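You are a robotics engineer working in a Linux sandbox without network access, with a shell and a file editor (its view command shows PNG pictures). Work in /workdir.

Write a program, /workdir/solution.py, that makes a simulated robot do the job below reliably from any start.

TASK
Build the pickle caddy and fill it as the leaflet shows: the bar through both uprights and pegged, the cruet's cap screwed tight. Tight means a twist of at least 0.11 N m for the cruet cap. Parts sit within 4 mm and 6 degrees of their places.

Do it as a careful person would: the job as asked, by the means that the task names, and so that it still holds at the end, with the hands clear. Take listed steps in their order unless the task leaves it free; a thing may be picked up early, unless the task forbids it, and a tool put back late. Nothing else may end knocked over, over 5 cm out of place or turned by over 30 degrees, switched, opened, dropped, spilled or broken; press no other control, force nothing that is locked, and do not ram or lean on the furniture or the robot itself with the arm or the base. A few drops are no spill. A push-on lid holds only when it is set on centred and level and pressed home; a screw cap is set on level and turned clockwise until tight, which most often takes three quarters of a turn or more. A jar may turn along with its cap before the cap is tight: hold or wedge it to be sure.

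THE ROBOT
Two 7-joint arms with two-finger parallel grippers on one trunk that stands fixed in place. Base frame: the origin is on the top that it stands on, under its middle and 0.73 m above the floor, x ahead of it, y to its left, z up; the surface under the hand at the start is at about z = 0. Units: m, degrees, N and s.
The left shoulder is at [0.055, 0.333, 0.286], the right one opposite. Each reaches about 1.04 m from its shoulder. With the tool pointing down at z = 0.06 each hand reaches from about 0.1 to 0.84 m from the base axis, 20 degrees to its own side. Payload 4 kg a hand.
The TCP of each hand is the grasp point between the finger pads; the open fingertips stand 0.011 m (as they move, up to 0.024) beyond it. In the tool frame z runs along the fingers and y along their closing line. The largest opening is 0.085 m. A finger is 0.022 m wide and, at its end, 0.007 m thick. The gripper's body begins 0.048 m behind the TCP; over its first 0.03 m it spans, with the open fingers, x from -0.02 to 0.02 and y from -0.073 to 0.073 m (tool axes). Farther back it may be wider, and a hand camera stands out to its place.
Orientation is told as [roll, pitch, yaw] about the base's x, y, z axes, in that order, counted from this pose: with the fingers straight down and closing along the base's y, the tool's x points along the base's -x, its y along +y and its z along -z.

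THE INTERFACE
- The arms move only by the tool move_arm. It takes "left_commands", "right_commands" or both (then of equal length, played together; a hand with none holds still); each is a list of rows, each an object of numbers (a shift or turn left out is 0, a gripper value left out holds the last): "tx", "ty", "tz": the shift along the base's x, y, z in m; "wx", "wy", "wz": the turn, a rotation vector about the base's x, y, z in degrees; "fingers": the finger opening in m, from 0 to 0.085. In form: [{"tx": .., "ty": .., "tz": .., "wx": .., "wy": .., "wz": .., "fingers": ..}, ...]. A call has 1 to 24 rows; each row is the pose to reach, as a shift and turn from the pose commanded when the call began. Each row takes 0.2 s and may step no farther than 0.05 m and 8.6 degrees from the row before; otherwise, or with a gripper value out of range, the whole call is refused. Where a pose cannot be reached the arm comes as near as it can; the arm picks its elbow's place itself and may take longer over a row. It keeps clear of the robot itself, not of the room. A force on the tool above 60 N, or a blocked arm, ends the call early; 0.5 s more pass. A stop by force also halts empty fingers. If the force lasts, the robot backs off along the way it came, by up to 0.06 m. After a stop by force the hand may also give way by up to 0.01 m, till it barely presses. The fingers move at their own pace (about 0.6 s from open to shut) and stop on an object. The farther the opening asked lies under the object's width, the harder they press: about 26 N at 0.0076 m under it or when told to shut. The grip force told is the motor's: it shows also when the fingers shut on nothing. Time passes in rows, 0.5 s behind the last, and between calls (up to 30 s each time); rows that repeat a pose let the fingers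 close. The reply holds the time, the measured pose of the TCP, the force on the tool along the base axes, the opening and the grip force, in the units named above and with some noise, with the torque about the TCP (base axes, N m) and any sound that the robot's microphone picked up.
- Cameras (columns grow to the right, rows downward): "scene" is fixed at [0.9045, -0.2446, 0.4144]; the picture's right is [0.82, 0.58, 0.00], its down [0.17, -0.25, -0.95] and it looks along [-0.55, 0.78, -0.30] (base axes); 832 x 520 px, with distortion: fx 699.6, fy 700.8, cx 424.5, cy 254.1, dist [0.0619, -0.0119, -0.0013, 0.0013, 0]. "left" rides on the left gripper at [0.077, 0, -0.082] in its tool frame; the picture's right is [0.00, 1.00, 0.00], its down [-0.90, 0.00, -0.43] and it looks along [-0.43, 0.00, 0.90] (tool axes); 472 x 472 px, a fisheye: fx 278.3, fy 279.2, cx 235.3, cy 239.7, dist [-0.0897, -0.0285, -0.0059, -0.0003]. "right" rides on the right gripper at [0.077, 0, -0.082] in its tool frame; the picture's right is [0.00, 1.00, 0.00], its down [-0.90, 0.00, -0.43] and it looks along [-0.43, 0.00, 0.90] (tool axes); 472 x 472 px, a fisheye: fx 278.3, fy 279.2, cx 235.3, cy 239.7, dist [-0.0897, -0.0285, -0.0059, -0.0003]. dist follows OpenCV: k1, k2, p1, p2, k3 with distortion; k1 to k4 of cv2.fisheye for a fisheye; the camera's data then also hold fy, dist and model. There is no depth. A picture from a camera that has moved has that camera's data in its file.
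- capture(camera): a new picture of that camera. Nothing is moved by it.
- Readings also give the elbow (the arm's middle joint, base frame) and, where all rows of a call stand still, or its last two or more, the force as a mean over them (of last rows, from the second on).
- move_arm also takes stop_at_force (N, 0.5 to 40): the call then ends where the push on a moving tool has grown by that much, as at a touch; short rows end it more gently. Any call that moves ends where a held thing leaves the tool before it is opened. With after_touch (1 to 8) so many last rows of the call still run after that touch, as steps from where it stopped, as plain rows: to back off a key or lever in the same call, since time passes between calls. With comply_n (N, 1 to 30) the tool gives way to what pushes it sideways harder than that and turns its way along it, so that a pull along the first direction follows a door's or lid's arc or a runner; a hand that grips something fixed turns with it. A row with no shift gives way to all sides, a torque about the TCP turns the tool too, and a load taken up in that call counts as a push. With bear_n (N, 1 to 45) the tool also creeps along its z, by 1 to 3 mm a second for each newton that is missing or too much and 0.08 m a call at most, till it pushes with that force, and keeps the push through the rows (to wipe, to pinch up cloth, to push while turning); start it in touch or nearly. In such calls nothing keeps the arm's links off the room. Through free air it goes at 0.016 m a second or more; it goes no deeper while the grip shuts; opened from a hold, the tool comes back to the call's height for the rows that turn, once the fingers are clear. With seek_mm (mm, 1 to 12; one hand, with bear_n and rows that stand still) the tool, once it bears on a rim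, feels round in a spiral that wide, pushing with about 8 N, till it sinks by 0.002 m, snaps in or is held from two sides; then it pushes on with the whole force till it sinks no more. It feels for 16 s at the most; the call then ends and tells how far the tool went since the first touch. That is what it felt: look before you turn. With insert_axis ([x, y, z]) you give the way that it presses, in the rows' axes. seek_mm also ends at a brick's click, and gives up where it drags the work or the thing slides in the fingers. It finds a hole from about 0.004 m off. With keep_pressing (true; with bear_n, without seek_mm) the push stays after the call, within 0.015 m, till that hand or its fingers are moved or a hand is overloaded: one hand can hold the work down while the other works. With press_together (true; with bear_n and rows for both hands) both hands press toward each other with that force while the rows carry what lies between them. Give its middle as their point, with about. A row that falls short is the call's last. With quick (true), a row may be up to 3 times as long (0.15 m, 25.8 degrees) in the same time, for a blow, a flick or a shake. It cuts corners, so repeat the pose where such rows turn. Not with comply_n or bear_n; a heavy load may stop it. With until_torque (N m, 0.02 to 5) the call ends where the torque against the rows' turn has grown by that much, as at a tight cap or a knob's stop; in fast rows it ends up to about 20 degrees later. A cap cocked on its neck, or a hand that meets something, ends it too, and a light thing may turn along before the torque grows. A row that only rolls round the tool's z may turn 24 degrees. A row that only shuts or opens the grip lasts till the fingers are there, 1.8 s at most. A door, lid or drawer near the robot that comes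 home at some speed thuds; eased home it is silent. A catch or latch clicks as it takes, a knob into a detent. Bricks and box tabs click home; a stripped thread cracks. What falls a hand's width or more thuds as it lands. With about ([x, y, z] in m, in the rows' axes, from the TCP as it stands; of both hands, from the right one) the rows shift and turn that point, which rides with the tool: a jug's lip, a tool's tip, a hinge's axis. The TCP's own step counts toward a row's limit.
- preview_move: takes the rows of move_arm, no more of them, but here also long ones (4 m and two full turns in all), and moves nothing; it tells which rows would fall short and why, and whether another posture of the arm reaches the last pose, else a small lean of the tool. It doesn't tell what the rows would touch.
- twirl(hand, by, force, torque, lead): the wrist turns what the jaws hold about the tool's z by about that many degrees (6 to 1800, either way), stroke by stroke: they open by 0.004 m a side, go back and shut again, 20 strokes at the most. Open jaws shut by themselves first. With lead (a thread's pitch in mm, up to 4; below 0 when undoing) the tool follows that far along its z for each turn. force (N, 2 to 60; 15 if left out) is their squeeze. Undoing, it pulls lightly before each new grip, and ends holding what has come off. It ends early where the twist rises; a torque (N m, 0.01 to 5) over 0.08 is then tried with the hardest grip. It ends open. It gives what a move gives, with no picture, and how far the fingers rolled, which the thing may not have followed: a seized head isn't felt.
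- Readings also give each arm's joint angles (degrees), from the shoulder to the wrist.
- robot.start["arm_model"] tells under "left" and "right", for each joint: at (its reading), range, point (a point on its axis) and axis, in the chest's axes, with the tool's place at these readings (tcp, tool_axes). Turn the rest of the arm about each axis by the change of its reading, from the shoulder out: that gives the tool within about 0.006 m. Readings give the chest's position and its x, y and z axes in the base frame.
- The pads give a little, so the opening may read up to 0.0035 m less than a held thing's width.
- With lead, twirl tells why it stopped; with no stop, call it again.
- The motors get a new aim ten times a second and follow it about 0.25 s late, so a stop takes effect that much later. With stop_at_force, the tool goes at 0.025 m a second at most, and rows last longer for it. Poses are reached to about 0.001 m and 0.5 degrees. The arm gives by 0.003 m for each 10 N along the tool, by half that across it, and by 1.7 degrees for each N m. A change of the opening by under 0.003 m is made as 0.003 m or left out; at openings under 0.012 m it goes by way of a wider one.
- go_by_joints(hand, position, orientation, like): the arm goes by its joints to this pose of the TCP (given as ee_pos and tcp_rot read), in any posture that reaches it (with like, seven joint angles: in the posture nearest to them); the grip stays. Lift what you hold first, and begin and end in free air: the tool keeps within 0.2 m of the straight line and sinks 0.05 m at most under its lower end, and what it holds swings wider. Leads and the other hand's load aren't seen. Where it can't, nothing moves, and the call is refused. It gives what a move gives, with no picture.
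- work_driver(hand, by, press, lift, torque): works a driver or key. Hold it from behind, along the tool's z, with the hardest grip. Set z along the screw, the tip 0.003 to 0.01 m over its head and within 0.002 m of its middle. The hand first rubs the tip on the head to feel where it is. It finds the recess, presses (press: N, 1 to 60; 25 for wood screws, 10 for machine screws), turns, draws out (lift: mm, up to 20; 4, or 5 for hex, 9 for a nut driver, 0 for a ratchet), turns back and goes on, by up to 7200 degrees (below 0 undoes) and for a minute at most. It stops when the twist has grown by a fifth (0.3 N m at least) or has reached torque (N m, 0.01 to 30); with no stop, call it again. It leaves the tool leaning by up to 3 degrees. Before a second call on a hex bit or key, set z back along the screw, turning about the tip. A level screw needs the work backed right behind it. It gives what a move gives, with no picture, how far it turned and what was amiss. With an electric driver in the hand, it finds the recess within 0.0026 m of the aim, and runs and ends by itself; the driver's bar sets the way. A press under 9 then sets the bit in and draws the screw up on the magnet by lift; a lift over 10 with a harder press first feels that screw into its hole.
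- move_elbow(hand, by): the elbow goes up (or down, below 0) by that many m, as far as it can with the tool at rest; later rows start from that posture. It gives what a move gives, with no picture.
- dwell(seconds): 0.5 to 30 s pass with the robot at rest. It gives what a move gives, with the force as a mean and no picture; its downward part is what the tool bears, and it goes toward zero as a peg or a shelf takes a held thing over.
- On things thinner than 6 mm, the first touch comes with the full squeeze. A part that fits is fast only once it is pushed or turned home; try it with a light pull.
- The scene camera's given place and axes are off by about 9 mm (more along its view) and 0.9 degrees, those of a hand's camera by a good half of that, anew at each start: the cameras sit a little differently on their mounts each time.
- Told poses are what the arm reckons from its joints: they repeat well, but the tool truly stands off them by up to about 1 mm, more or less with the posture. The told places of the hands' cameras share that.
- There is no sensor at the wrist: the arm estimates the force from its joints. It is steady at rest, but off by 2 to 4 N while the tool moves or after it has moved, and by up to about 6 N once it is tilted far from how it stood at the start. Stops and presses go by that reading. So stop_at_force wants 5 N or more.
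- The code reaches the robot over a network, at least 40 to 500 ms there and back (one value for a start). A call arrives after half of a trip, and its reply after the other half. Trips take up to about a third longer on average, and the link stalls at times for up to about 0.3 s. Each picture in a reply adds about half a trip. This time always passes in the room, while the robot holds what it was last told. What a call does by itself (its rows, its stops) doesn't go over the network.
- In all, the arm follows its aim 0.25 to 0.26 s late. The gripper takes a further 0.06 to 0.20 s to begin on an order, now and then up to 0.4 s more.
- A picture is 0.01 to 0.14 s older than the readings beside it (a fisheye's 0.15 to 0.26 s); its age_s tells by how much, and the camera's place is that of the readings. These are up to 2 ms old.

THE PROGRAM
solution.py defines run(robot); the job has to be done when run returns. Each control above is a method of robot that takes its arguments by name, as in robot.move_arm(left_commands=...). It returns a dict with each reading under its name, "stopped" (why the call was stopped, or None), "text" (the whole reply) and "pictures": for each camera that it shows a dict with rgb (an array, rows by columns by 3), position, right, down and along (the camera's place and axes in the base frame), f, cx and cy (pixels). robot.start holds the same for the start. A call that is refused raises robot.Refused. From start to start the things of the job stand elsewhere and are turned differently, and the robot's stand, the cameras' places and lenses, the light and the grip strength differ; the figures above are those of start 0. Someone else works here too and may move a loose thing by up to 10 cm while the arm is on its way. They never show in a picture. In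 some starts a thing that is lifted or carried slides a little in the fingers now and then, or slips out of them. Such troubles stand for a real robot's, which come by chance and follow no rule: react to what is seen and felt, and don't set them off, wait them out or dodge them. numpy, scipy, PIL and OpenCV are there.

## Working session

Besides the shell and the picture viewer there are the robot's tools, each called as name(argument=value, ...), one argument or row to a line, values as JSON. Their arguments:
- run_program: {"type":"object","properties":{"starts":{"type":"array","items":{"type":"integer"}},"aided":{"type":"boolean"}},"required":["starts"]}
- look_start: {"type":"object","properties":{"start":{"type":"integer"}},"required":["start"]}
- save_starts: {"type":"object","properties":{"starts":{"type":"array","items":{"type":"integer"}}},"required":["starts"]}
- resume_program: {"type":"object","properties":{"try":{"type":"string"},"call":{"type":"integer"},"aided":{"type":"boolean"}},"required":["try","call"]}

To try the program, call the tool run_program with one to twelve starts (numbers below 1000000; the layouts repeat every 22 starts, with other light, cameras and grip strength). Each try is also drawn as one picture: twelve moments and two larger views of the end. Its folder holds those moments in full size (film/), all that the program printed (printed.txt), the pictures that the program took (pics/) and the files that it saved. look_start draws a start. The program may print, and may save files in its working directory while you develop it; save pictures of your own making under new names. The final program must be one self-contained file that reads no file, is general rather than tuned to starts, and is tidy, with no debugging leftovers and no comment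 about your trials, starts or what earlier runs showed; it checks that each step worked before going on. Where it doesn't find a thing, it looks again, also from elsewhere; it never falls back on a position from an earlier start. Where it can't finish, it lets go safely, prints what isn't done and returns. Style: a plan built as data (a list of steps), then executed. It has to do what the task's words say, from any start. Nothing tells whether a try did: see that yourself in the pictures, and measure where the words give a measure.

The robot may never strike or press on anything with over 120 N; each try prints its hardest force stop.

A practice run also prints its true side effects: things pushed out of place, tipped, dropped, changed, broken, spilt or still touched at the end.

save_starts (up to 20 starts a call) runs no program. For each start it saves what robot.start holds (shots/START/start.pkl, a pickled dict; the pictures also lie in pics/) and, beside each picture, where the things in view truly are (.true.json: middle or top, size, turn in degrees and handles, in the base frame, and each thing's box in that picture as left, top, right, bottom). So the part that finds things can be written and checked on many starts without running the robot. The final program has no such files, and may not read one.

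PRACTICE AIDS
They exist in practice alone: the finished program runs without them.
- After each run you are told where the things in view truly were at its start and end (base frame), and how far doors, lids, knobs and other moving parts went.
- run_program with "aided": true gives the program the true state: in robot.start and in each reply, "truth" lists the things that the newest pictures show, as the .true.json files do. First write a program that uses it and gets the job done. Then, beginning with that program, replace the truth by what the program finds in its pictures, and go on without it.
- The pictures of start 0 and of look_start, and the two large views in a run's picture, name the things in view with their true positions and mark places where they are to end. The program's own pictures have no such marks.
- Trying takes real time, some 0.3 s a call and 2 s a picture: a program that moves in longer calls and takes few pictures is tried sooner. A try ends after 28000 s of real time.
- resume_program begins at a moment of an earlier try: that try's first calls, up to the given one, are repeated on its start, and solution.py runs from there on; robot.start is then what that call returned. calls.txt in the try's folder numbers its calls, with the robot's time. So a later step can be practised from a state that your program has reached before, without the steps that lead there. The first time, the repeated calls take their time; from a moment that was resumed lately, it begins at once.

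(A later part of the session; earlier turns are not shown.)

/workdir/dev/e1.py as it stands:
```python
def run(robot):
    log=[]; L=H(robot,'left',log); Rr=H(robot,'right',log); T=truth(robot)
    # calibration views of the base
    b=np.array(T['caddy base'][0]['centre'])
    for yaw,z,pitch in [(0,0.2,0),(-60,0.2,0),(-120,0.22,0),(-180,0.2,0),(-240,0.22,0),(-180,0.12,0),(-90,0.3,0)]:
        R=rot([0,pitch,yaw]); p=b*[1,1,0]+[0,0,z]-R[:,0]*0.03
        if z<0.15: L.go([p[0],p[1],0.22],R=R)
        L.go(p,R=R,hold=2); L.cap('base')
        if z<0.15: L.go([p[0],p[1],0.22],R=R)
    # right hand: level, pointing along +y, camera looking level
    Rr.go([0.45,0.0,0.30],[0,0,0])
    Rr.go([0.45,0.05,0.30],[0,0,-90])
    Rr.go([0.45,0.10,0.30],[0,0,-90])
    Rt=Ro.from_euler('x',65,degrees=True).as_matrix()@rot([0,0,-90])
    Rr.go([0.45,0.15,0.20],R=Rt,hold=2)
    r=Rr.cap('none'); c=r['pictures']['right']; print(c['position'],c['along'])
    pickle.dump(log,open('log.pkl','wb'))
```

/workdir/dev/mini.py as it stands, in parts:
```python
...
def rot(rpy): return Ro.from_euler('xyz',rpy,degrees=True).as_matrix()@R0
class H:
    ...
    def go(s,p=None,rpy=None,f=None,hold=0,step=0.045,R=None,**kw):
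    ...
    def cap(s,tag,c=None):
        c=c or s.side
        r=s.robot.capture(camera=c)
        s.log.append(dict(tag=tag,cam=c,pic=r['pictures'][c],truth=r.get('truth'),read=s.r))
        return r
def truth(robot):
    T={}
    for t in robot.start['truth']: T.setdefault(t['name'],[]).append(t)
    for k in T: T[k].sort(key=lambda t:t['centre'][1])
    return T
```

run_program(
  starts=[8],
  aided=true,
)

```text
start 8: the program ran to its end; ended at 31 s after 21 calls; force stops 0; side effects: none; picture: runs/005_start8/film.png
truly, at the start (base frame, m): caddy base middle [0.445, 0.618, 0.024], turned -10.0 degrees; white pickle crock middle [0.323, 0.482, 0.038], turned 90.0 degrees; blue pickle crock middle [0.321, 0.826, 0.038], turned -56.0 degrees; soy cruet middle [0.354, 0.395, 0.049], turned 3.0 degrees; chilli shaker middle [0.478, 0.753, 0.052], turned -178.0 degrees; caddy upright middle [0.438, 0.467, 0.085], turned 90.0 degrees; locking peg middle [0.468, 0.377, 0.038], turned 90.0 degrees; caddy upright middle [0.436, 0.867, 0.085], turned 90.0 degrees; locking peg middle [0.466, 0.957, 0.038], turned 90.0 degrees; carrying bar middle [0.257, 0.667, 0.02], turned 90.0 degrees; white crock lid middle [0.439, 0.291, 0.02], turned 26.0 degrees; blue crock lid middle [0.262, 0.967, 0.025], turned -76.0 degrees; cruet cap middle [0.236, 0.445, 0.026], turned 40.0 degrees; pickle caddy leaflet middle [0.094, 0.634, 0.133], turned 92.0 degrees; teal t-shirt middle [0.328, -0.09, 0.022], its own corners (two of the hem, then the upper outer ends) [[0.379, -0.067, 0.003], [0.324, -0.096, 0.002], [0.296, -0.028, 0.001], [0.372, -0.205, 0.002]], the middle of its top edge [0.283, -0.125, 0.002], 22% lying open; black board middle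 [0.367, 0.667, 0.015], turned 90.0 degrees
truly, at the end (base frame, m): caddy base middle [0.445, 0.618, 0.024], turned -10.0 degrees; white pickle crock middle [0.323, 0.482, 0.038], turned 90.0 degrees; blue pickle crock middle [0.321, 0.826, 0.038], turned -56.0 degrees; soy cruet middle [0.354, 0.395, 0.049], turned 3.0 degrees; chilli shaker middle [0.478, 0.753, 0.052], turned -178.0 degrees; caddy upright middle [0.438, 0.467, 0.085], turned 90.0 degrees; locking peg middle [0.468, 0.377, 0.038], turned 90.0 degrees; caddy upright middle [0.436, 0.867, 0.085], turned 90.0 degrees; locking peg middle [0.466, 0.957, 0.038], turned 90.0 degrees; carrying bar middle [0.257, 0.667, 0.02], turned 90.0 degrees; white crock lid middle [0.439, 0.291, 0.02], turned 26.0 degrees; blue crock lid middle [0.262, 0.967, 0.025], turned -76.0 degrees; cruet cap middle [0.236, 0.445, 0.026], turned 40.0 degrees; black board middle [0.367, 0.667, 0.015], turned 90.0 degrees; teal t-shirt middle [0.328, -0.09, 0.022], its own corners (two of the hem, then the upper outer ends) [[0.379, -0.067, 0.003], [0.324, -0.096, 0.002], [0.296, -0.028, 0.001], [0.372, -0.205, 0.002]], the middle of its top edge [0.283, -0.125, 0.002], 22% lying open; pickle caddy leaflet middle [0.094, 0.634, 0.133], turned 92.0 degrees
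left t 2.6 [0.475 0.618 0.2  ] err [-0.2 -0.4  0.3] [0.0, 0.1, 0.0] F [-0.8, 0.4, 2.9] op 0.085 0.1 [-28.4, 31.7, 10.5, 83.8, -6.0, 65.1, -140.2] None
left t 5.3 [0.46  0.592 0.2  ] err [-0.4 -0.1  0.3] [-0.1, 0.1, -59.8] F [0.1, -0.2, 1.5] op 0.085 0.0 [-36.4, 28.6, -4.7, 89.2, 2.6, 62.4, -89.1] None
left t 7.9 [0.43  0.592 0.22 ] err [-0.5  0.3  0.3] [0.2, 0.0, -120.1] F [-0.2, -0.3, 1.5] op 0.085 0.2 [-49.3, 25.7, -19.9, 91.9, 9.3, 64.0, -32.8] None
left t 10.6 [0.415 0.618 0.2  ] err [ 0.1 -0.2  0.1] [0.1, 0.0, -179.8] F [1.2, -0.2, 1.7] op 0.085 0.0 [-61.5, 30.2, -33.9, 92.7, 18.2, 62.8, 22.6] None
left t 13.2 [0.43  0.644 0.22 ] err [-0.1  0.   0.1] [-0.1, 0.2, 120.1] F [-1.2, -0.6, 2.2] op 0.085 0.1 [-69.1, 36.6, -48.9, 84.8, 28.1, 71.4, 76.9] None
left t 15.5 [0.415 0.618 0.22 ] err [0.2 0.3 0.4] [0.0, -0.1, -179.9] F [-1.1, 0.8, -0.5] op 0.085 0.0 [-61.8, 28.9, -34.5, 90.5, 17.5, 66.1, 23.4] None
left t 17.1 [0.415 0.618 0.12 ] err [-0.4 -0.2  0.4] [0.1, -0.1, 179.9] F [-0.4, 1.2, 1.8] op 0.085 0.1 [-58.7, 36.2, -29.9, 99.1, 22.3, 50.8, 19.4] None
left t 19.1 [0.415 0.618 0.22 ] err [-0.1 -0.1 -0.6] [0.0, -0.2, 179.9] F [-0.9, 0.9, 2.8] op 0.085 0.1 [-61.5, 28.9, -34.1, 90.6, 17.3, 66.0, 23.7] None
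left t 22.4 [0.445 0.588 0.3  ] err [-0.2  0.1 -0.6] [0.2, -0.1, -89.8] F [-0.1, -0.5, 0.6] op 0.085 0.0 [-43.3, 22.6, -13.8, 80.2, 5.2, 77.7, -60.8] None
right t 23.5 [0.45 0.   0.3 ] err [-0.2 -0.4  0.3] [0.3, -0.1, 0.0] F [-0.2, 2.0, -0.6] op 0.085 0.1 [41.9, 28.1, 3.3, 70.6, -1.7, 81.2, 141.3] None
right t 26.5 [0.45 0.05 0.3 ] err [0.2 0.  0.2] [-0.1, 0.0, -90.2] F [-0.6, 0.4, 0.4] op 0.085 0.0 [55.9, 34.1, 23.5, 62.3, -13.0, 86.1, 54.5] None
right t 27.4 [0.45 0.1  0.3 ] err [-0.7  0.5 -0.5] [-0.1, -0.1, -90.1] F [0.8, 0.6, 0.4] op 0.085 0.0 [57.0, 39.9, 22.2, 51.6, -14.0, 90.8, 50.0] None
right t 30.6 [0.45 0.15 0.2 ] err [0.1 0.5 0.2] [-0.3, 64.8, -90.1] F [-2.2, 0.9, 1.5] op 0.085 0.0 [16.5, 42.8, -15.6, 107.4, -95.8, 45.5, 147.5] None
[0.45   0.1097 0.3044] [-0.0037  0.6336 -0.7737]
```

```bash
cd /workdir; cat > dev/e2.py <<'E'
def run(robot):
    log=[]; L=H(robot,'left',log); Rr=H(robot,'right',log); T=truth(robot)
    Rr.go([0.45,0.05,0.30],[0,0,-90])
    Rr.go([0.45,0.10,0.20],R=Ro.from_euler('x',90,degrees=True).as_matrix()@rot([0,0,-90]),hold=2)
    # gripper from the side
    L.go([0.45,0.5,0.30],[0,0,-90])
    L.go([0.45,0.27,0.22],[0,0,-90],hold=2)
    for f in (0.085,0.05,0.02,0.0):
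        L.go(f=f,hold=4); L.cap('grip%g'%f,'right'); L.cap('grip%g'%f,'left')
    for yaw in (-135,-180,-270):
        L.go(rpy=[0,0,yaw+45],f=0.04)
        L.go(rpy=[0,0,yaw],f=0.04,hold=2); L.cap('gripyaw','right')
    L.go([0.45,0.35,0.3],[0,0,-180])
    for name,i,z,yaw,op,w,show in [('caddy upright',0,0.150,-180,0.03,0.0,0.33),('locking peg',0,0.072,-180,0.03,0,0.31),('cruet cap',0,0.041,-180,0.05,0.026,0.30),
         ('blue crock lid',0,0.052,-180,0.035,0.0,0.30),('soy cruet',0,0.066,-180,0.07,0.038,0.29),('chilli shaker',0,0.088,-180,0.055,0.026,0.32),('white pickle crock',0,0.064,-90,0.075,0.048,0.30)]:
        c=T[name][i]['centre']
        L.go([c[0],c[1],0.3],[0,0,yaw],f=op)
        L.go([c[0],c[1],z+0.08],hold=2); L.cap(name+' pre')
        L.go([c[0],c[1],z],hold=1)
        L.go(f=w,hold=4)
        L.go([c[0],c[1],z+0.04],step=0.01)
        L.go([c[0],c[1],0.33],hold=1); L.cap(name+' held')
        y=0.155 if 'upright' in name else 0.13
        L.go([0.45,0.25,0.33],[0,0,-180])
        L.go([0.45,y,show+0.02 if 'upright' in name else show],[0,0,-180],hold=2); L.cap(name+' side','right')
        L.go(rpy=[0,0,-90],hold=2); L.cap(name+' side2','right')
        if name in('cruet cap','blue crock lid'):
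            L.go([0.45,y,show+0.09],hold=2); L.cap(name+' below','right')
        L.go([0.45,0.25,0.34])
        L.go([c[0],c[1],0.33],[0,0,yaw])
        L.go([c[0],c[1],z+0.04],hold=1)
        L.go([c[0],c[1],z+0.0005],step=0.01,stop_at_force=8)
        L.go(f=op,hold=3)
        L.go([c[0],c[1],0.3])
        pickle.dump(log,open('log.pkl','wb'))
E
cat dev/mini.py dev/e2.py > solution.py
```

```text
(no output)
```

run_program(
  starts=[8],
  aided=true,
)

```text
start 8: the program ran to its end; ended at 270 s after 163 calls; force stops 0; side effects: none; picture: runs/006_start8/film.png
truly, at the start (base frame, m): caddy base middle [0.445, 0.618, 0.024], turned -10.0 degrees; white pickle crock middle [0.323, 0.482, 0.038], turned 90.0 degrees; blue pickle crock middle [0.321, 0.826, 0.038], turned -56.0 degrees; soy cruet middle [0.354, 0.395, 0.049], turned 3.0 degrees; chilli shaker middle [0.478, 0.753, 0.052], turned -178.0 degrees; caddy upright middle [0.438, 0.467, 0.085], turned 90.0 degrees; locking peg middle [0.468, 0.377, 0.038], turned 90.0 degrees; caddy upright middle [0.436, 0.867, 0.085], turned 90.0 degrees; locking peg middle [0.466, 0.957, 0.038], turned 90.0 degrees; carrying bar middle [0.257, 0.667, 0.02], turned 90.0 degrees; white crock lid middle [0.439, 0.291, 0.02], turned 26.0 degrees; blue crock lid middle [0.262, 0.967, 0.025], turned -76.0 degrees; cruet cap middle [0.236, 0.445, 0.026], turned 40.0 degrees; pickle caddy leaflet middle [0.094, 0.634, 0.133], turned 92.0 degrees; teal t-shirt middle [0.328, -0.09, 0.022], its own corners (two of the hem, then the upper outer ends) [[0.379, -0.067, 0.003], [0.324, -0.096, 0.002], [0.296, -0.028, 0.001], [0.372, -0.205, 0.002]], the middle of its top edge [0.283, -0.125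, 0.002], 22% lying open; black board middle [0.367, 0.667, 0.015], turned 90.0 degrees
truly, at the end (base frame, m): caddy base middle [0.445, 0.618, 0.024], turned -10.0 degrees; white pickle crock middle [0.324, 0.482, 0.038], turned 90.0 degrees; blue pickle crock middle [0.321, 0.826, 0.038], turned -56.0 degrees; soy cruet middle [0.354, 0.394, 0.049], turned 3.0 degrees; chilli shaker middle [0.478, 0.753, 0.052], turned -169.0 degrees; caddy upright middle [0.437, 0.467, 0.085], turned 90.0 degrees; locking peg middle [0.467, 0.377, 0.038], turned 90.0 degrees; caddy upright middle [0.436, 0.867, 0.085], turned 90.0 degrees; locking peg middle [0.466, 0.957, 0.038], turned 90.0 degrees; carrying bar middle [0.257, 0.667, 0.02], turned 90.0 degrees; white crock lid middle [0.439, 0.291, 0.02], turned 26.0 degrees; blue crock lid middle [0.262, 0.968, 0.025], turned -74.0 degrees; cruet cap middle [0.236, 0.445, 0.026], turned 40.0 degrees; teal t-shirt middle [0.328, -0.09, 0.022], its own corners (two of the hem, then the upper outer ends) [[0.379, -0.067, 0.003], [0.324, -0.096, 0.002], [0.296, -0.028, 0.001], [0.372, -0.205, 0.002]], the middle of its top edge [0.283, -0.125, 0.002], 22% lying open; pickle caddy leaflet middle [0.094, 0.634, 0.133], turned 92.0 degrees; black board middle [0.367, 0.667, 0.015], turned 90.0 degrees
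 0.753 0.3  ] err [-0.2 -0.6 -0.2] [0.0, 0.0, 179.6] F [0.2, -1.4, 0.1] op 0.0554 0.1 [-54.3, 43.7, -24.2, 46.0, 16.4, 92.8, 37.5] None
left t 241.7 [0.323 0.482 0.3  ] err [ 0.  -1.2 -0.2] [-0.2, 0.0, -89.7] F [-0.3, 0.6, 0.5] op 0.0753 0.0 [-45.4, 1.2, -15.6, 106.9, 0.4, 72.2, -60.7] None
left t 243.4 [0.323 0.482 0.144] err [ 0.1 -0.9 -0.7] [-0.1, -0.1, -89.9] F [-0.9, -0.8, 2.1] op 0.0753 0.0 [-44.5, 15.1, -17.3, 125.5, 6.8, 40.4, -67.6] None
left t 244.7 [0.323 0.482 0.064] err [-0.3 -0.5 -0.1] [-0.1, -0.1, -89.9] F [-0.5, -0.6, 2.3] op 0.0753 0.1 [-39.0, 26.7, -11.4, 131.3, 13.0, 23.1, -73.3] None
left t 246.6 [0.323 0.482 0.064] err [-0.4 -0.4  0. ] [-0.1, -0.1, -89.9] F [0.3, 0.2, 1.7] op 0.0562 24.9 [-39.0, 26.7, -11.3, 131.3, 13.0, 23.1, -73.3] None
left t 248.2 [0.323 0.482 0.104] err [0.5 0.  0.2] [-0.1, -0.1, -89.8] F [-1.3, 0.2, -1.9] op 0.0562 23.9 [-41.6, 20.5, -14.2, 128.7, 9.3, 31.9, -69.8] None
left t 250.2 [0.323 0.482 0.33 ] err [ 0.2 -0.6  0.3] [-0.1, -0.1, -89.9] F [0.6, 0.7, -1.9] op 0.0562 24.6 [-44.5, 0.1, -14.3, 102.2, 0.0, 77.9, -59.9] None
left t 253.2 [0.45 0.25 0.33] err [ 0.1 -0.4 -0.3] [0.0, 0.0, -179.8] F [-2.6, 0.3, -2.0] op 0.0562 25.3 [-19.7, 16.5, -41.8, 87.3, 11.1, 80.4, -23.0] None
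left t 254.8 [0.45 0.13 0.3 ] err [-0.5 -0.2 -0.3] [0.2, 0.1, -179.6] F [-0.4, 2.1, -0.3] op 0.0562 24.6 [-1.8, 23.8, -43.1, 84.6, 16.3, 77.9, -42.6] None
left t 258.2 [0.45 0.13 0.3 ] err [ 0.1 -0.2  0.3] [0.0, -0.2, -89.8] F [0.5, -1.2, -1.9] op 0.0562 24.4 [10.9, 20.1, -22.8, 84.8, 7.7, 76.5, -124.4] None
left t 260.2 [0.45 0.25 0.34] err [ 0.5 -1.1 -0.5] [-0.1, -0.2, -89.9] F [1.3, -0.1, -0.3] op 0.0562 24.2 [-3.0, 13.1, -18.5, 86.2, 4.0, 81.3, -105.8] None
left t 262.0 [0.323 0.482 0.33 ] err [-0.1 -0.1 -0.6] [0.0, -0.4, -89.8] F [2.4, -2.6, -1.8] op 0.0562 25.0 [-29.2, -0.4, 1.4, 102.8, -0.3, 77.7, -59.6] None
left t 264.7 [0.323 0.482 0.104] err [-0.2 -0.6 -0.6] [-0.1, -0.3, -89.9] F [-1.7, -0.9, -0.5] op 0.0562 24.7 [-31.4, 19.7, -1.2, 129.1, 0.3, 31.4, -60.1] None
left t 266.9 [0.323  0.482  0.0645] err [ 0.2 -0.4  0.1] [0.0, -0.3, -89.9] F [0.5, -1.1, 2.0] op 0.0562 24.9 [-31.0, 25.9, -0.7, 131.4, 0.2, 22.8, -59.9] None
left t 268.4 [0.323  0.482  0.0645] err [ 0.1 -0.4 -0.3] [-0.1, -0.3, -89.9] F [1.1, -0.6, 2.7] op 0.0757 0.0 [-31.0, 26.0, -0.7, 131.5, 0.2, 22.7, -59.9] None
left t 270.2 [0.323 0.482 0.3  ] err [-0.3 -0.8  0. ] [0.1, -0.2, -89.9] F [0.6, -0.1, 0.4] op 0.0757 0.0 [-29.6, 0.5, 0.7, 107.4, -0.2, 72.0, -59.7] None
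```

```bash
cd /workdir; cat > dev/v.py <<'E'
import pickle,cv2,numpy as np
def sheet(ims,path,cols=4,labels=None):
    ims=[np.ascontiguousarray(i) for i in ims]
    if labels:
        for i,l in zip(ims,labels): cv2.putText(i,str(l),(4,16),0,0.55,(255,0,255),1,cv2.LINE_AA)
    while len(ims)%cols: ims.append(np.zeros_like(ims[0]))
    cv2.imwrite(path,np.vstack([np.hstack(ims[i:i+cols]) for i in range(0,len(ims),cols)])[...,::-1])
def ortho(p,origin,u,v,su,sv,res):
    a,b=np.meshgrid(np.arange(su[0],su[1],res),np.arange(sv[0],sv[1],res))
    P=np.array(origin)+a[...,None]*np.array(u)+b[...,None]*np.array(v)
    uv=proj(p,P.reshape(-1,3)).reshape(*a.shape,2).astype(np.float32)
    return cv2.remap(p['rgb'],uv[...,0],uv[...,1],cv2.INTER_CUBIC)
def proj(p,P):
    R=np.array([p['right'],p['down'],p['along']]); q=(P-p['position'])@R.T
    r=np.hypot(q[:,0],q[:,1])+1e-12; t=np.arctan2(r,q[:,2]); k=p['dist']; t2=t*t
    d=t*(1+t2*(k[0]+t2*(k[1]+t2*(k[2]+t2*k[3]))))/r
    return np.c_[p['f']*q[:,0]*d+p['cx'],p['fy']*q[:,1]*d+p['cy']]
E
python3 -c "
import sys; sys.path.insert(0,'dev')
from v import *
L=pickle.load(open('runs/006_start8/log.pkl','rb'))
A=[l for l in L if l['cam']=='right']
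sheet([l['pic']['rgb'] for l in A[:7]],'pics/a.png',4,[l['tag'] for l in A[:7]])
sheet([l['pic']['rgb'] for l in A[7:]],'pics/b.png',4,[l['tag'] for l in A[7:]])
A=[l for l in L if l['cam']=='left'][2:]
sheet([l['pic']['rgb'] for l in A],'pics/c.png',4,[l['tag'] for l in A])
"; grep -B1 "^    " runs/006_start8/printed.txt | cut -c1-220 | head -30
```

```text
left t 99.9 [0.236 0.445 0.041] err [ 1.7  0.9 31.2] [0.3, -0.2, -180.0] F [-0.9, 0.8, 1.3] op 0.0499 0.0 [-85.3, 54.3, -86.2, 145.1, 70.0, 59.3, -52.9] None
    ['left hand out of reach, approached as far as the arm can: row 2 (row 2: joint 4 at its end (1 is at the shoulder); short by 0.031 m and 0.0 degrees)']
--
left t 127.6 [0.236  0.445  0.0415] err [ 1.6  1.5 30.2] [0.4, -0.6, 180.0] F [-0.4, -2.1, -0.5] op 0.0261 0.0 [-85.2, 54.4, -85.9, 144.7, 69.6, 59.5, -52.4] None
    ['left hand out of reach, approached as far as the arm can: row 2 (row 2: joint 4 at its end (1 is at the shoulder); short by 0.011 m and 0.0 degrees)']
--
left t 134.5 [0.262 0.967 0.3  ] err [-0.3 -5.1 -1.3] [-0.5, 0.3, -180.0] F [-1.2, -0.4, 1.2] op 0.0351 0.0 [-73.2, 64.4, -69.9, 3.2, 68.3, 113.9, 69.8] None
    ['left hand out of reach, approached as far as the arm can: row 12 (row 12: joint 4 at its end (1 is at the shoulder); short by 0.005 m and 0.0 degrees)']
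--
left t 143.4 [0.262 0.967 0.33 ] err [ -0.8  -1.2 -36. ] [-0.7, 0.3, -179.9] F [0.4, -0.8, -0.1] op 0.0156 25.0 [-72.4, 65.1, -68.2, 1.1, 67.6, 113.7, 71.1] None
    ['left hand out of reach, approached as far as the arm can: row 6 (row 6: joint 4 at its end (1 is at the shoulder); short by 0.037 m and 0.0 degrees)']
--
left t 161.8 [0.262 0.967 0.33 ] err [  7.4 -28.    0.2] [0.0, 0.1, -176.5] F [-0.9, -1.6, 0.3] op 0.0156 25.0 [-72.1, 60.4, -35.7, 4.0, 34.4, 116.3, 65.9] None
    ['left hand out of reach, approached as far as the arm can: row 17 (row 17: joint 4, 6 at its end (1 is at the shoulder); short by 0.028 m and 3.0 degrees)']
--
left t 170.9 [0.262 0.967 0.3  ] err [ -0.7   0.2 -15.5] [-0.1, 0.2, -176.5] F [0.0, -0.8, -0.5] op 0.0355 0.1 [-72.9, 65.2, -33.6, 1.6, 33.0, 113.3, 68.3] None
    ['left hand out of reach, approached as far as the arm can: row 6 (row 6: joint 4 at its end (1 is at the shoulder); short by 0.016 m and 0.0 degrees)']
--
left t 235.5 [0.478  0.753  0.0885] err [-0.3  0.3  5.5] [0.0, 0.0, 179.6] F [1.1, -0.9, 3.1] op 0.0331 23.9 [-56.8, 52.3, -23.7, 69.1, 21.0, 62.8, 32.2] stopped in row 4 (left hand): the force on the tool changed by as 
    ["stopped in row 4 (left hand): the force on the tool changed by as much as was asked; the commanded pose now lies on the row's line, as far along as the tool got"]
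```

View /workdir/pics/a.png

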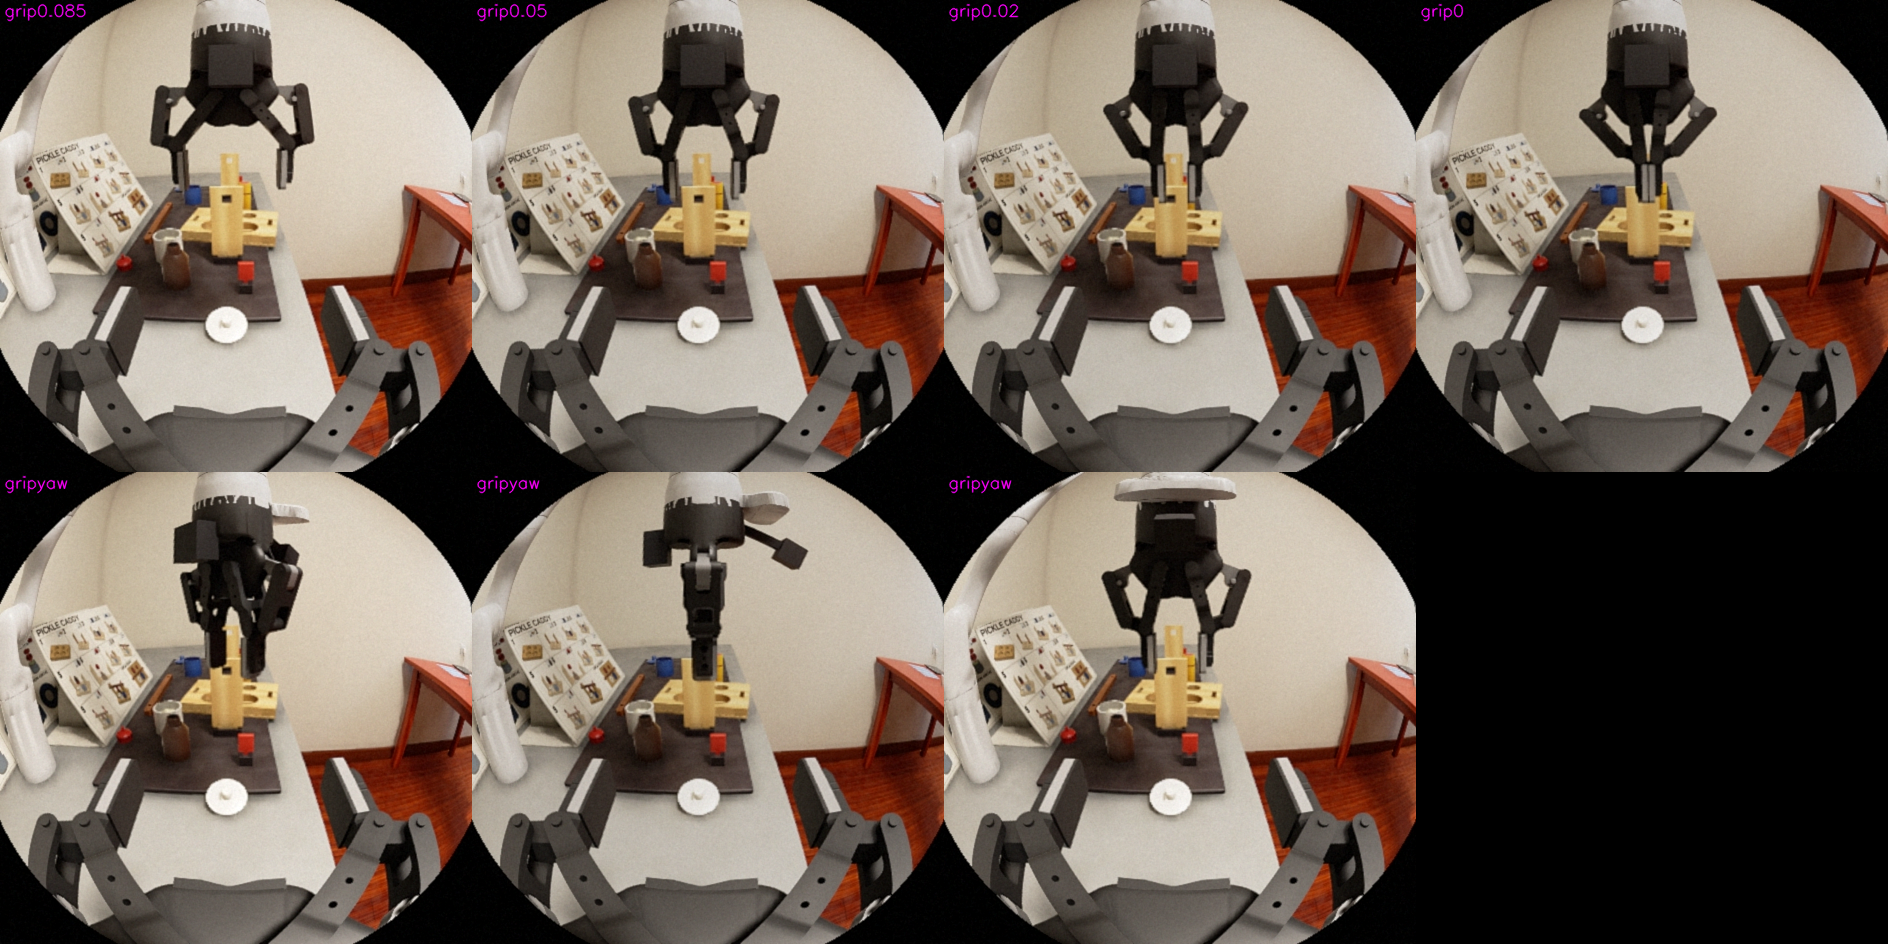

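View /workdir/pics/b.png

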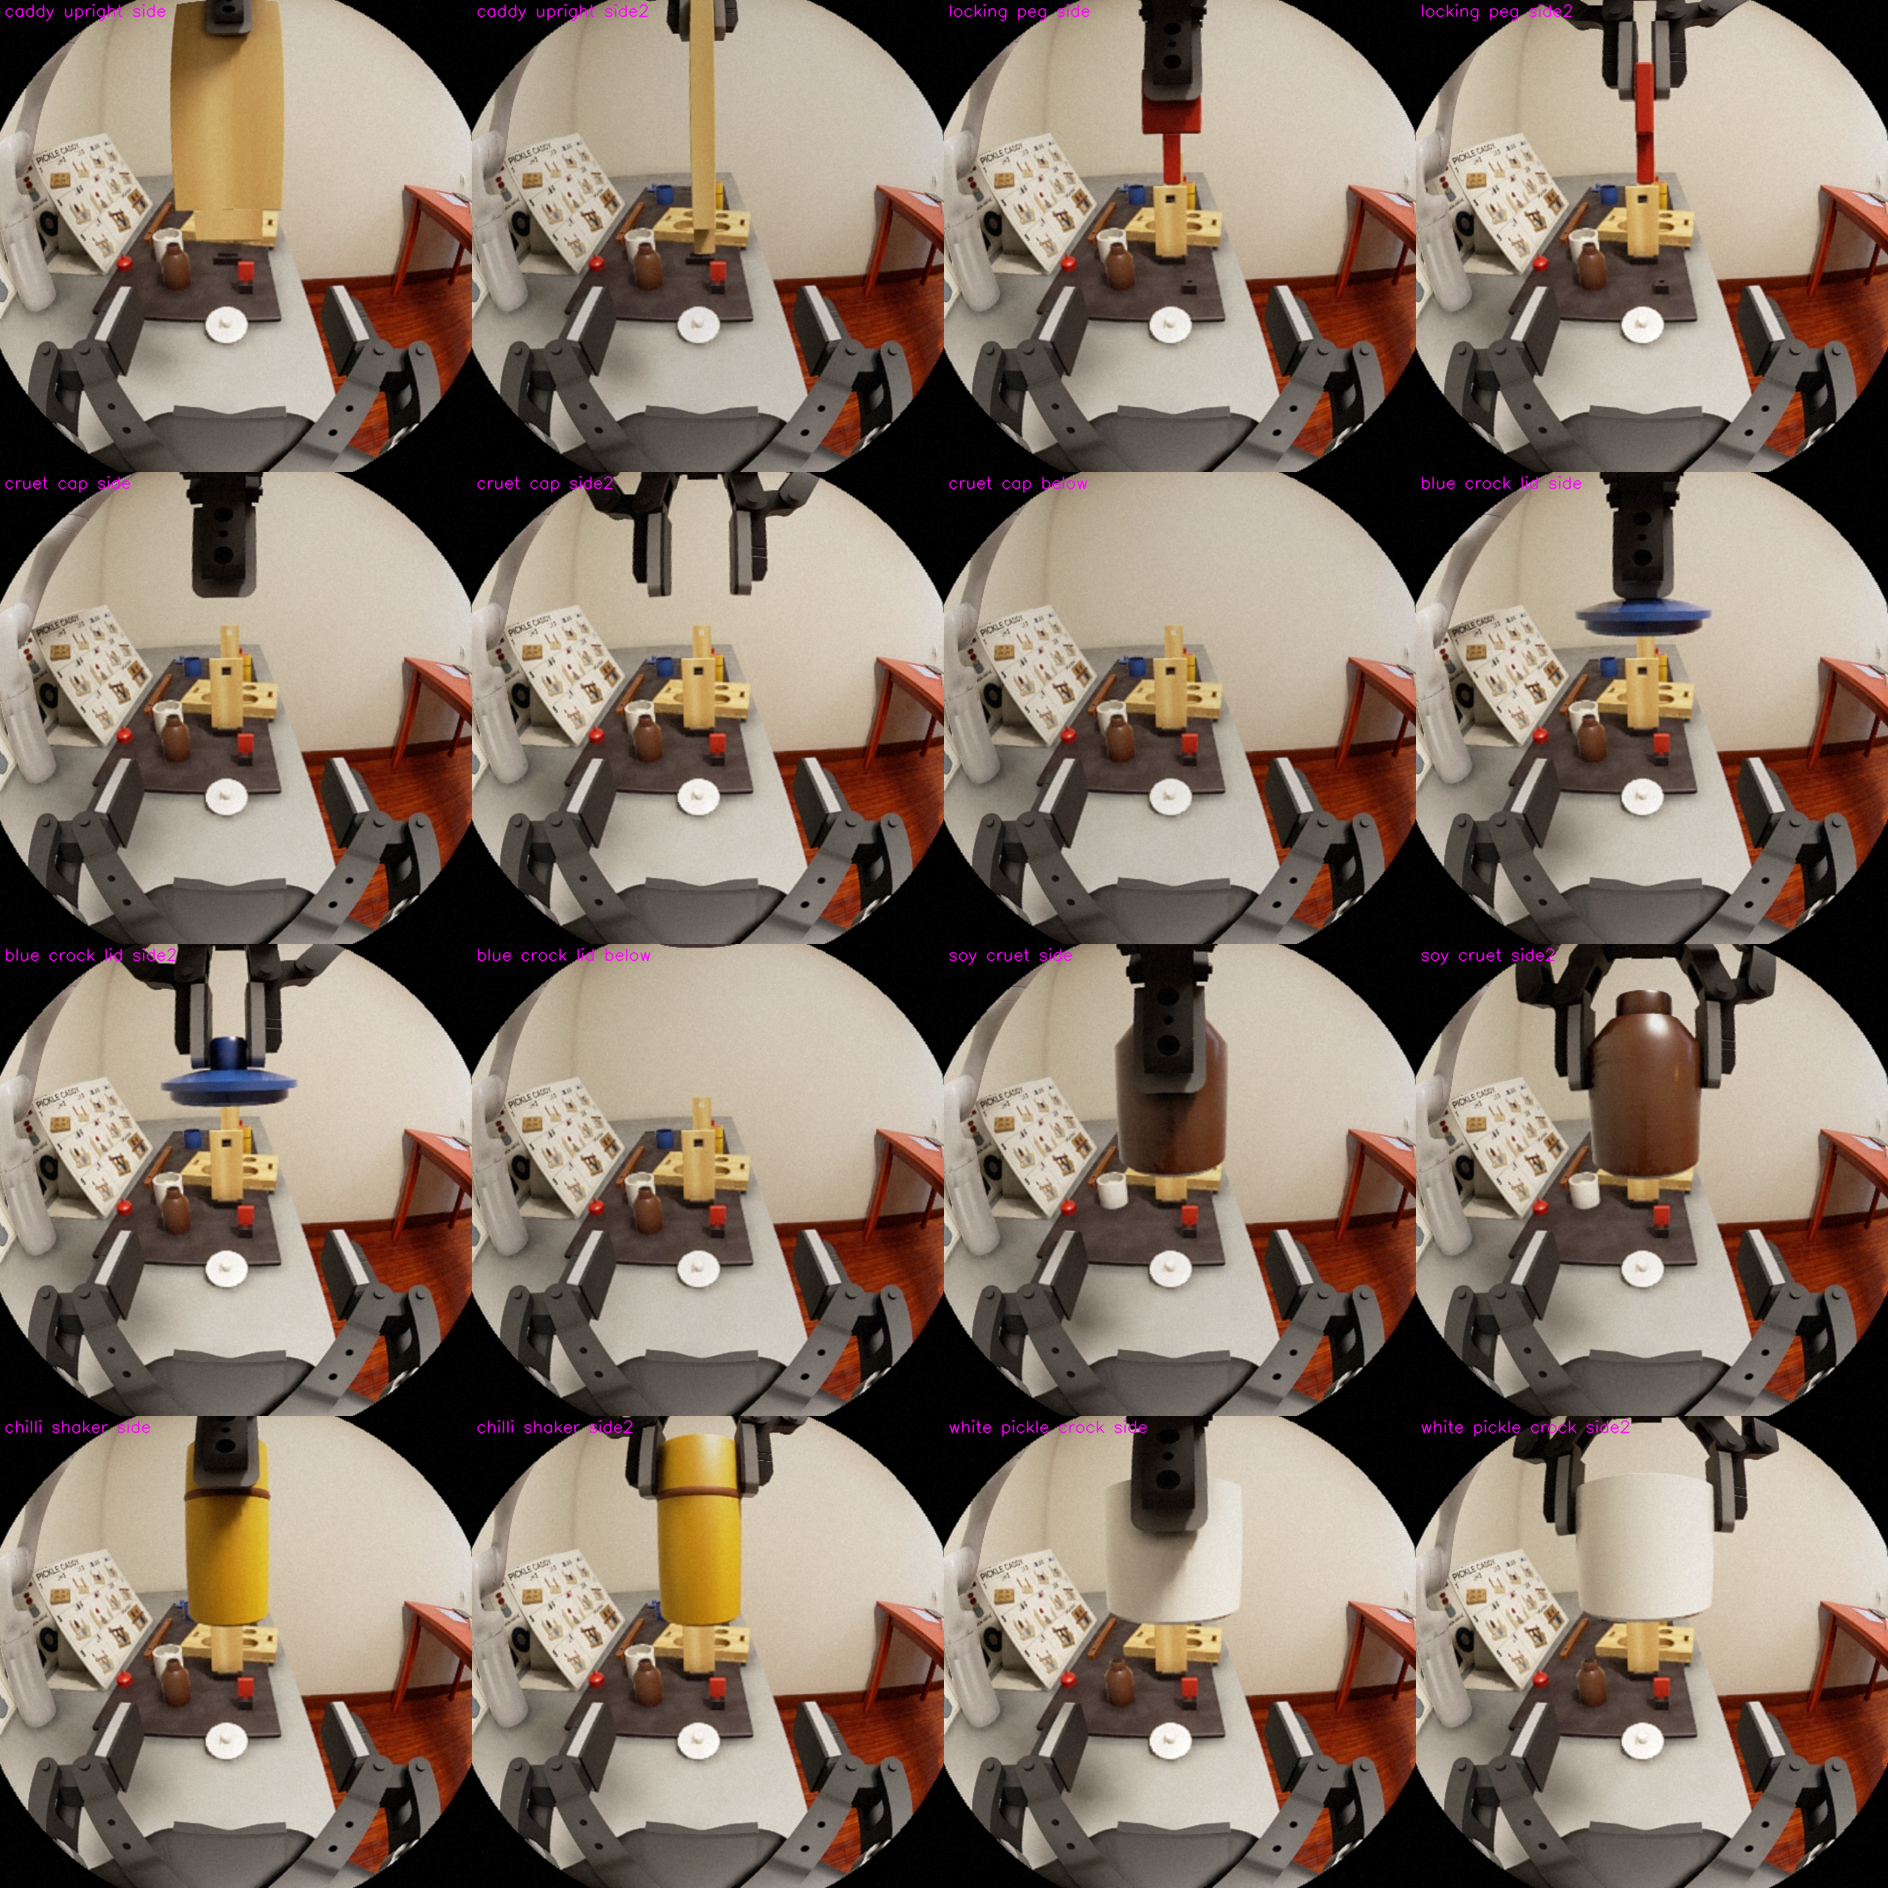

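View /workdir/pics/c.png

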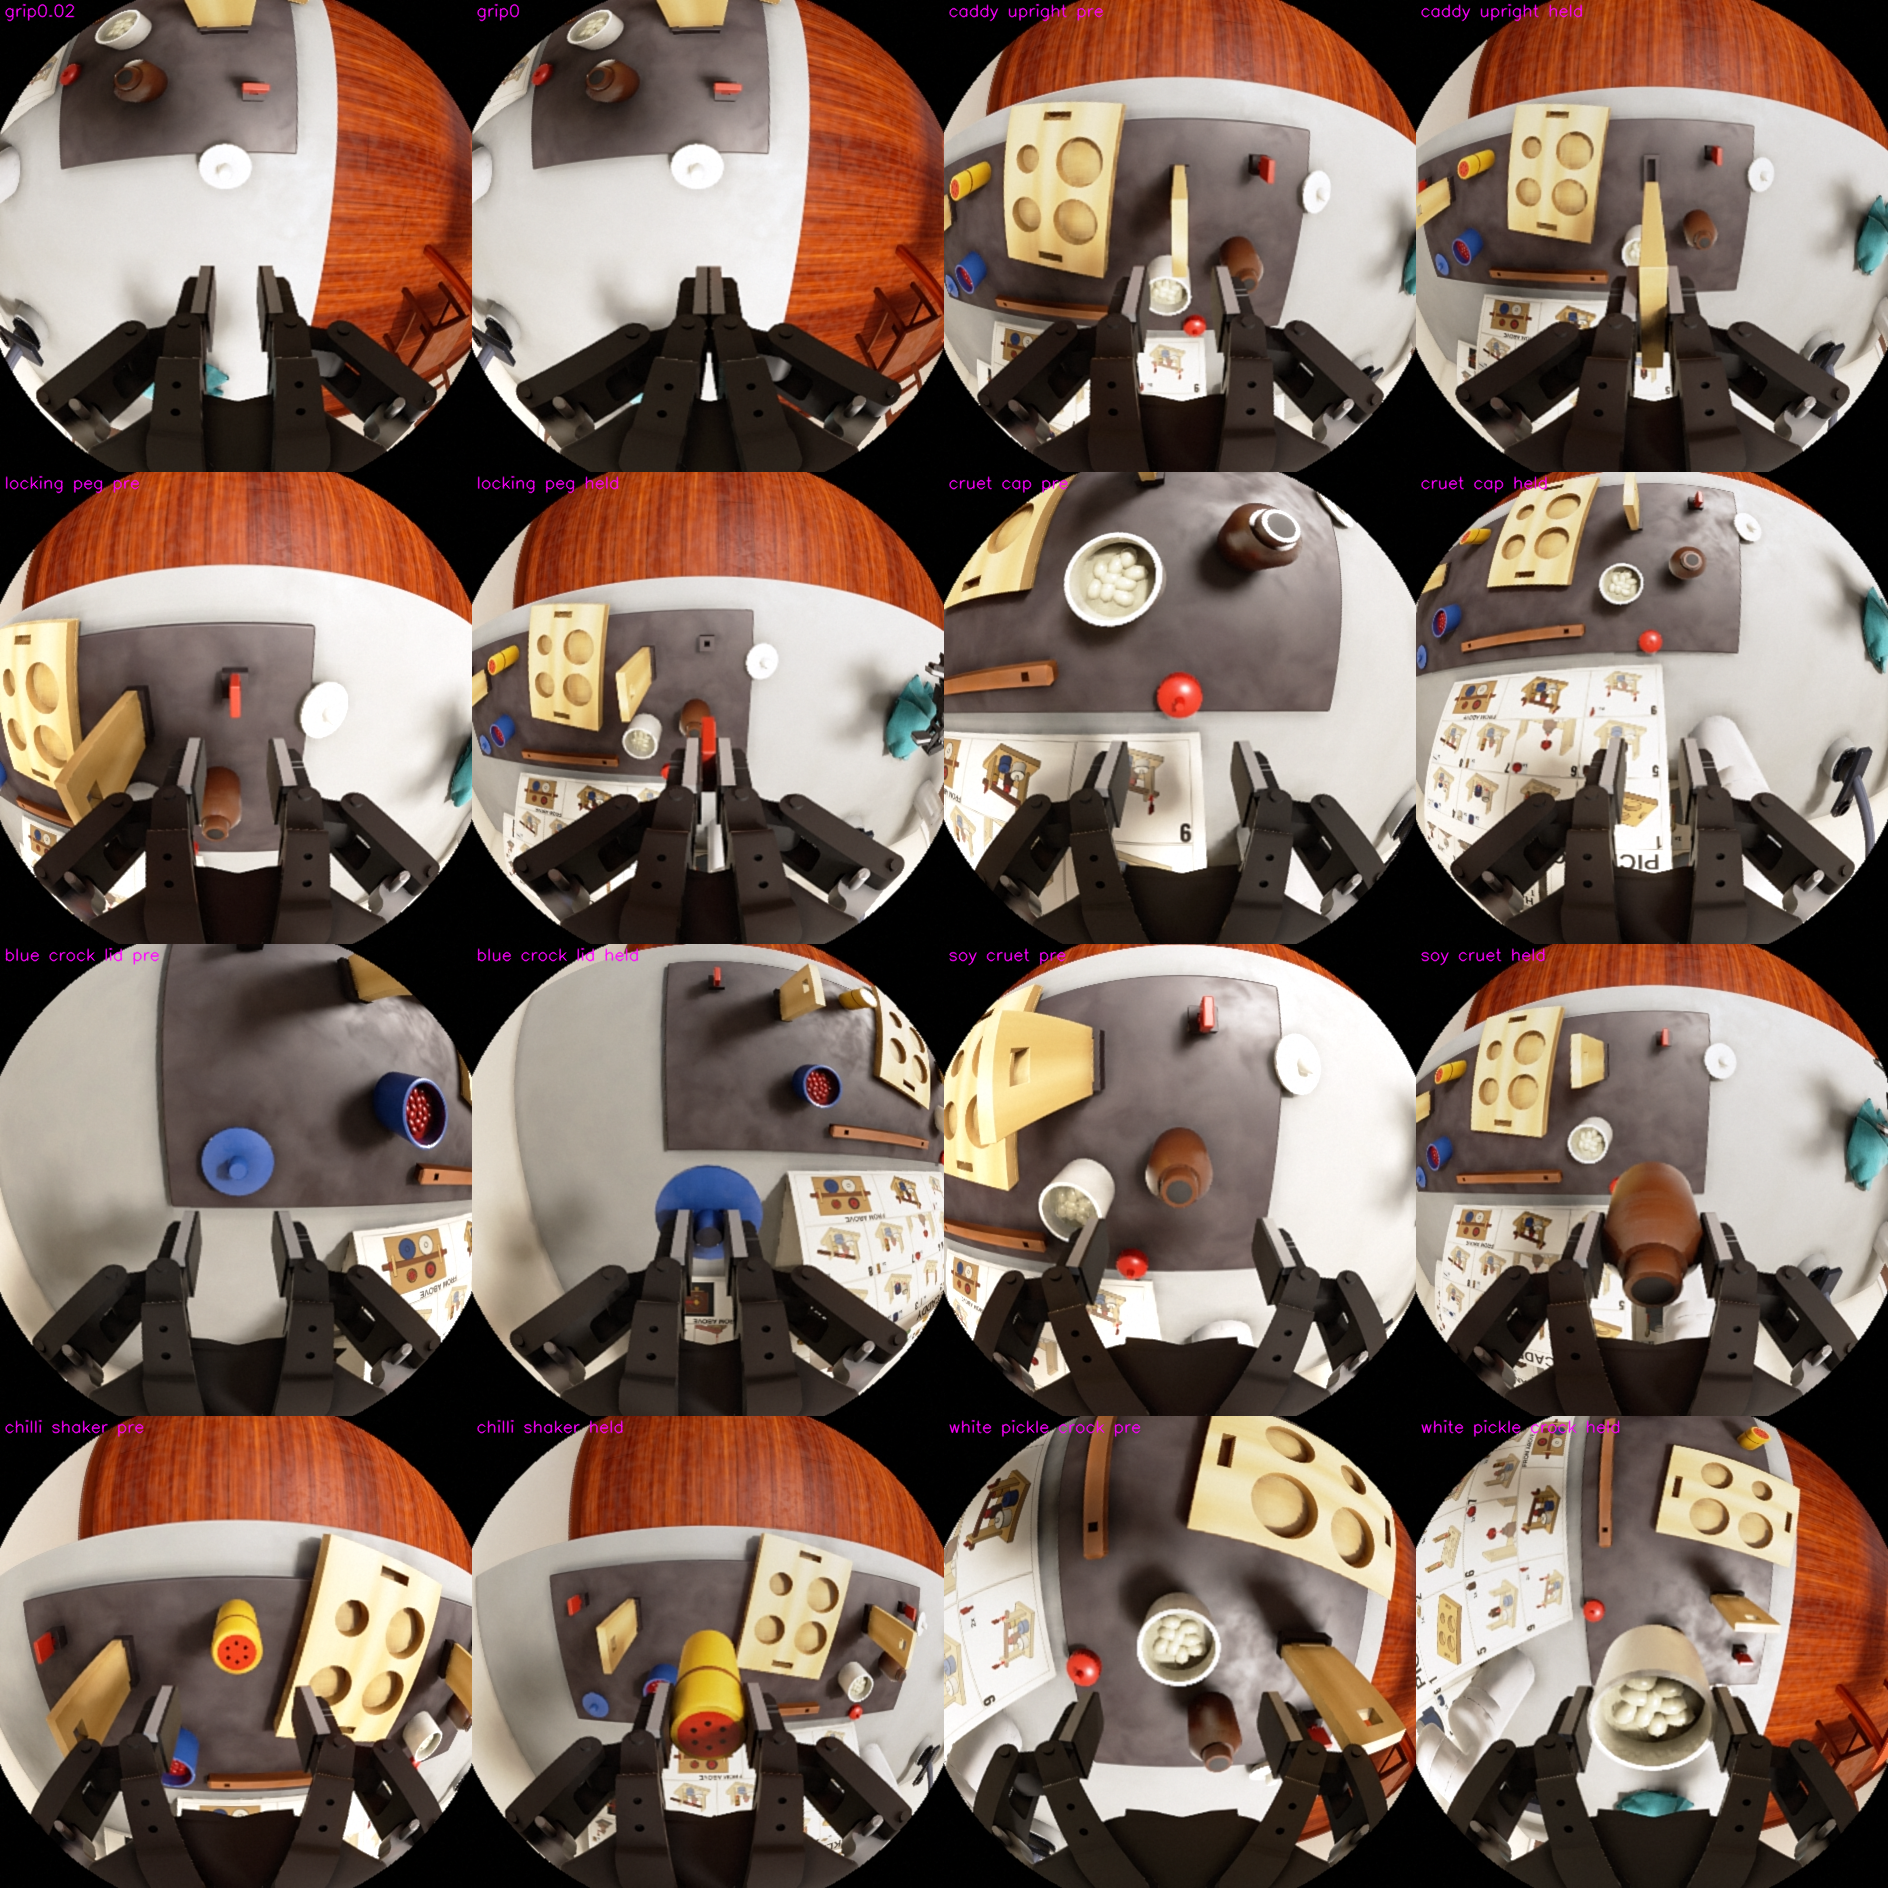

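```bash
cd /workdir; cat >> dev/v.py <<'E'
def grid(im,su,sv,res,step=0.01,col=(0,255,255)):
    im=im.copy(); o=im.copy()
    for k in range(int(np.ceil(su[0]/step)),int(su[1]/step)+1):
        x=int(round((k*step-su[0])/res)); cv2.line(o,(x,0),(x,im.shape[0]),col,1); cv2.putText(im,'%d'%round(k*step*1000),(x+1,im.shape[0]-3),0,0.35,(255,0,255),1)
    for k in range(int(np.ceil(sv[0]/step)),int(sv[1]/step)+1):
        y=int(round((k*step-sv[0])/res)); cv2.line(o,(0,y),(im.shape[1],y),col,1); cv2.putText(im,'%d'%round(k*step*1000),(1,y-1),0,0.35,(255,0,255),1)
    return cv2.addWeighted(im,0.75,o,0.25,0)
E
python3 -c "
import sys; sys.path.insert(0,'dev')
from v import *
L=pickle.load(open('runs/006_start8/log.pkl','rb'))
A=[l for l in L if l['cam']=='right']
o=[]
su,sv,res=(-0.11,0.11),(-0.17,0.04),0.0004
for l in [A[i] for i in (0,1,2,3,5,6)]:
    im=ortho(l['pic'],l['read']['left_ee_pos'],[1,0,0],[0,0,-1],su,sv,res); im=(255*(im/255)**0.6).astype(np.uint8); o.append(grid(im,su,sv,res))
sheet(o,'pics/a.png',3)
o=[]
su,sv,res=(-0.04,0.04),(-0.03,0.08),0.0002
for l in A[7:]:
    if l['tag'] in('locking peg side','locking peg side2','blue crock lid side2','soy cruet side2','chilli shaker side2','white pickle crock side2'):
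        o.append(grid(ortho(l['pic'],l['read']['left_ee_pos'],[1,0,0],[0,0,-1],su,sv,res),su,sv,res))
sv=(0.04,0.15)
for l in A[7:9]: o.append(grid(ortho(l['pic'],l['read']['left_ee_pos'],[1,0,0],[0,0,-1],su,sv,res),su,sv,res)[:550])
sheet([x[:550,:400] for x in o],'pics/b.png',4)
"
```

```text
(no output)
```

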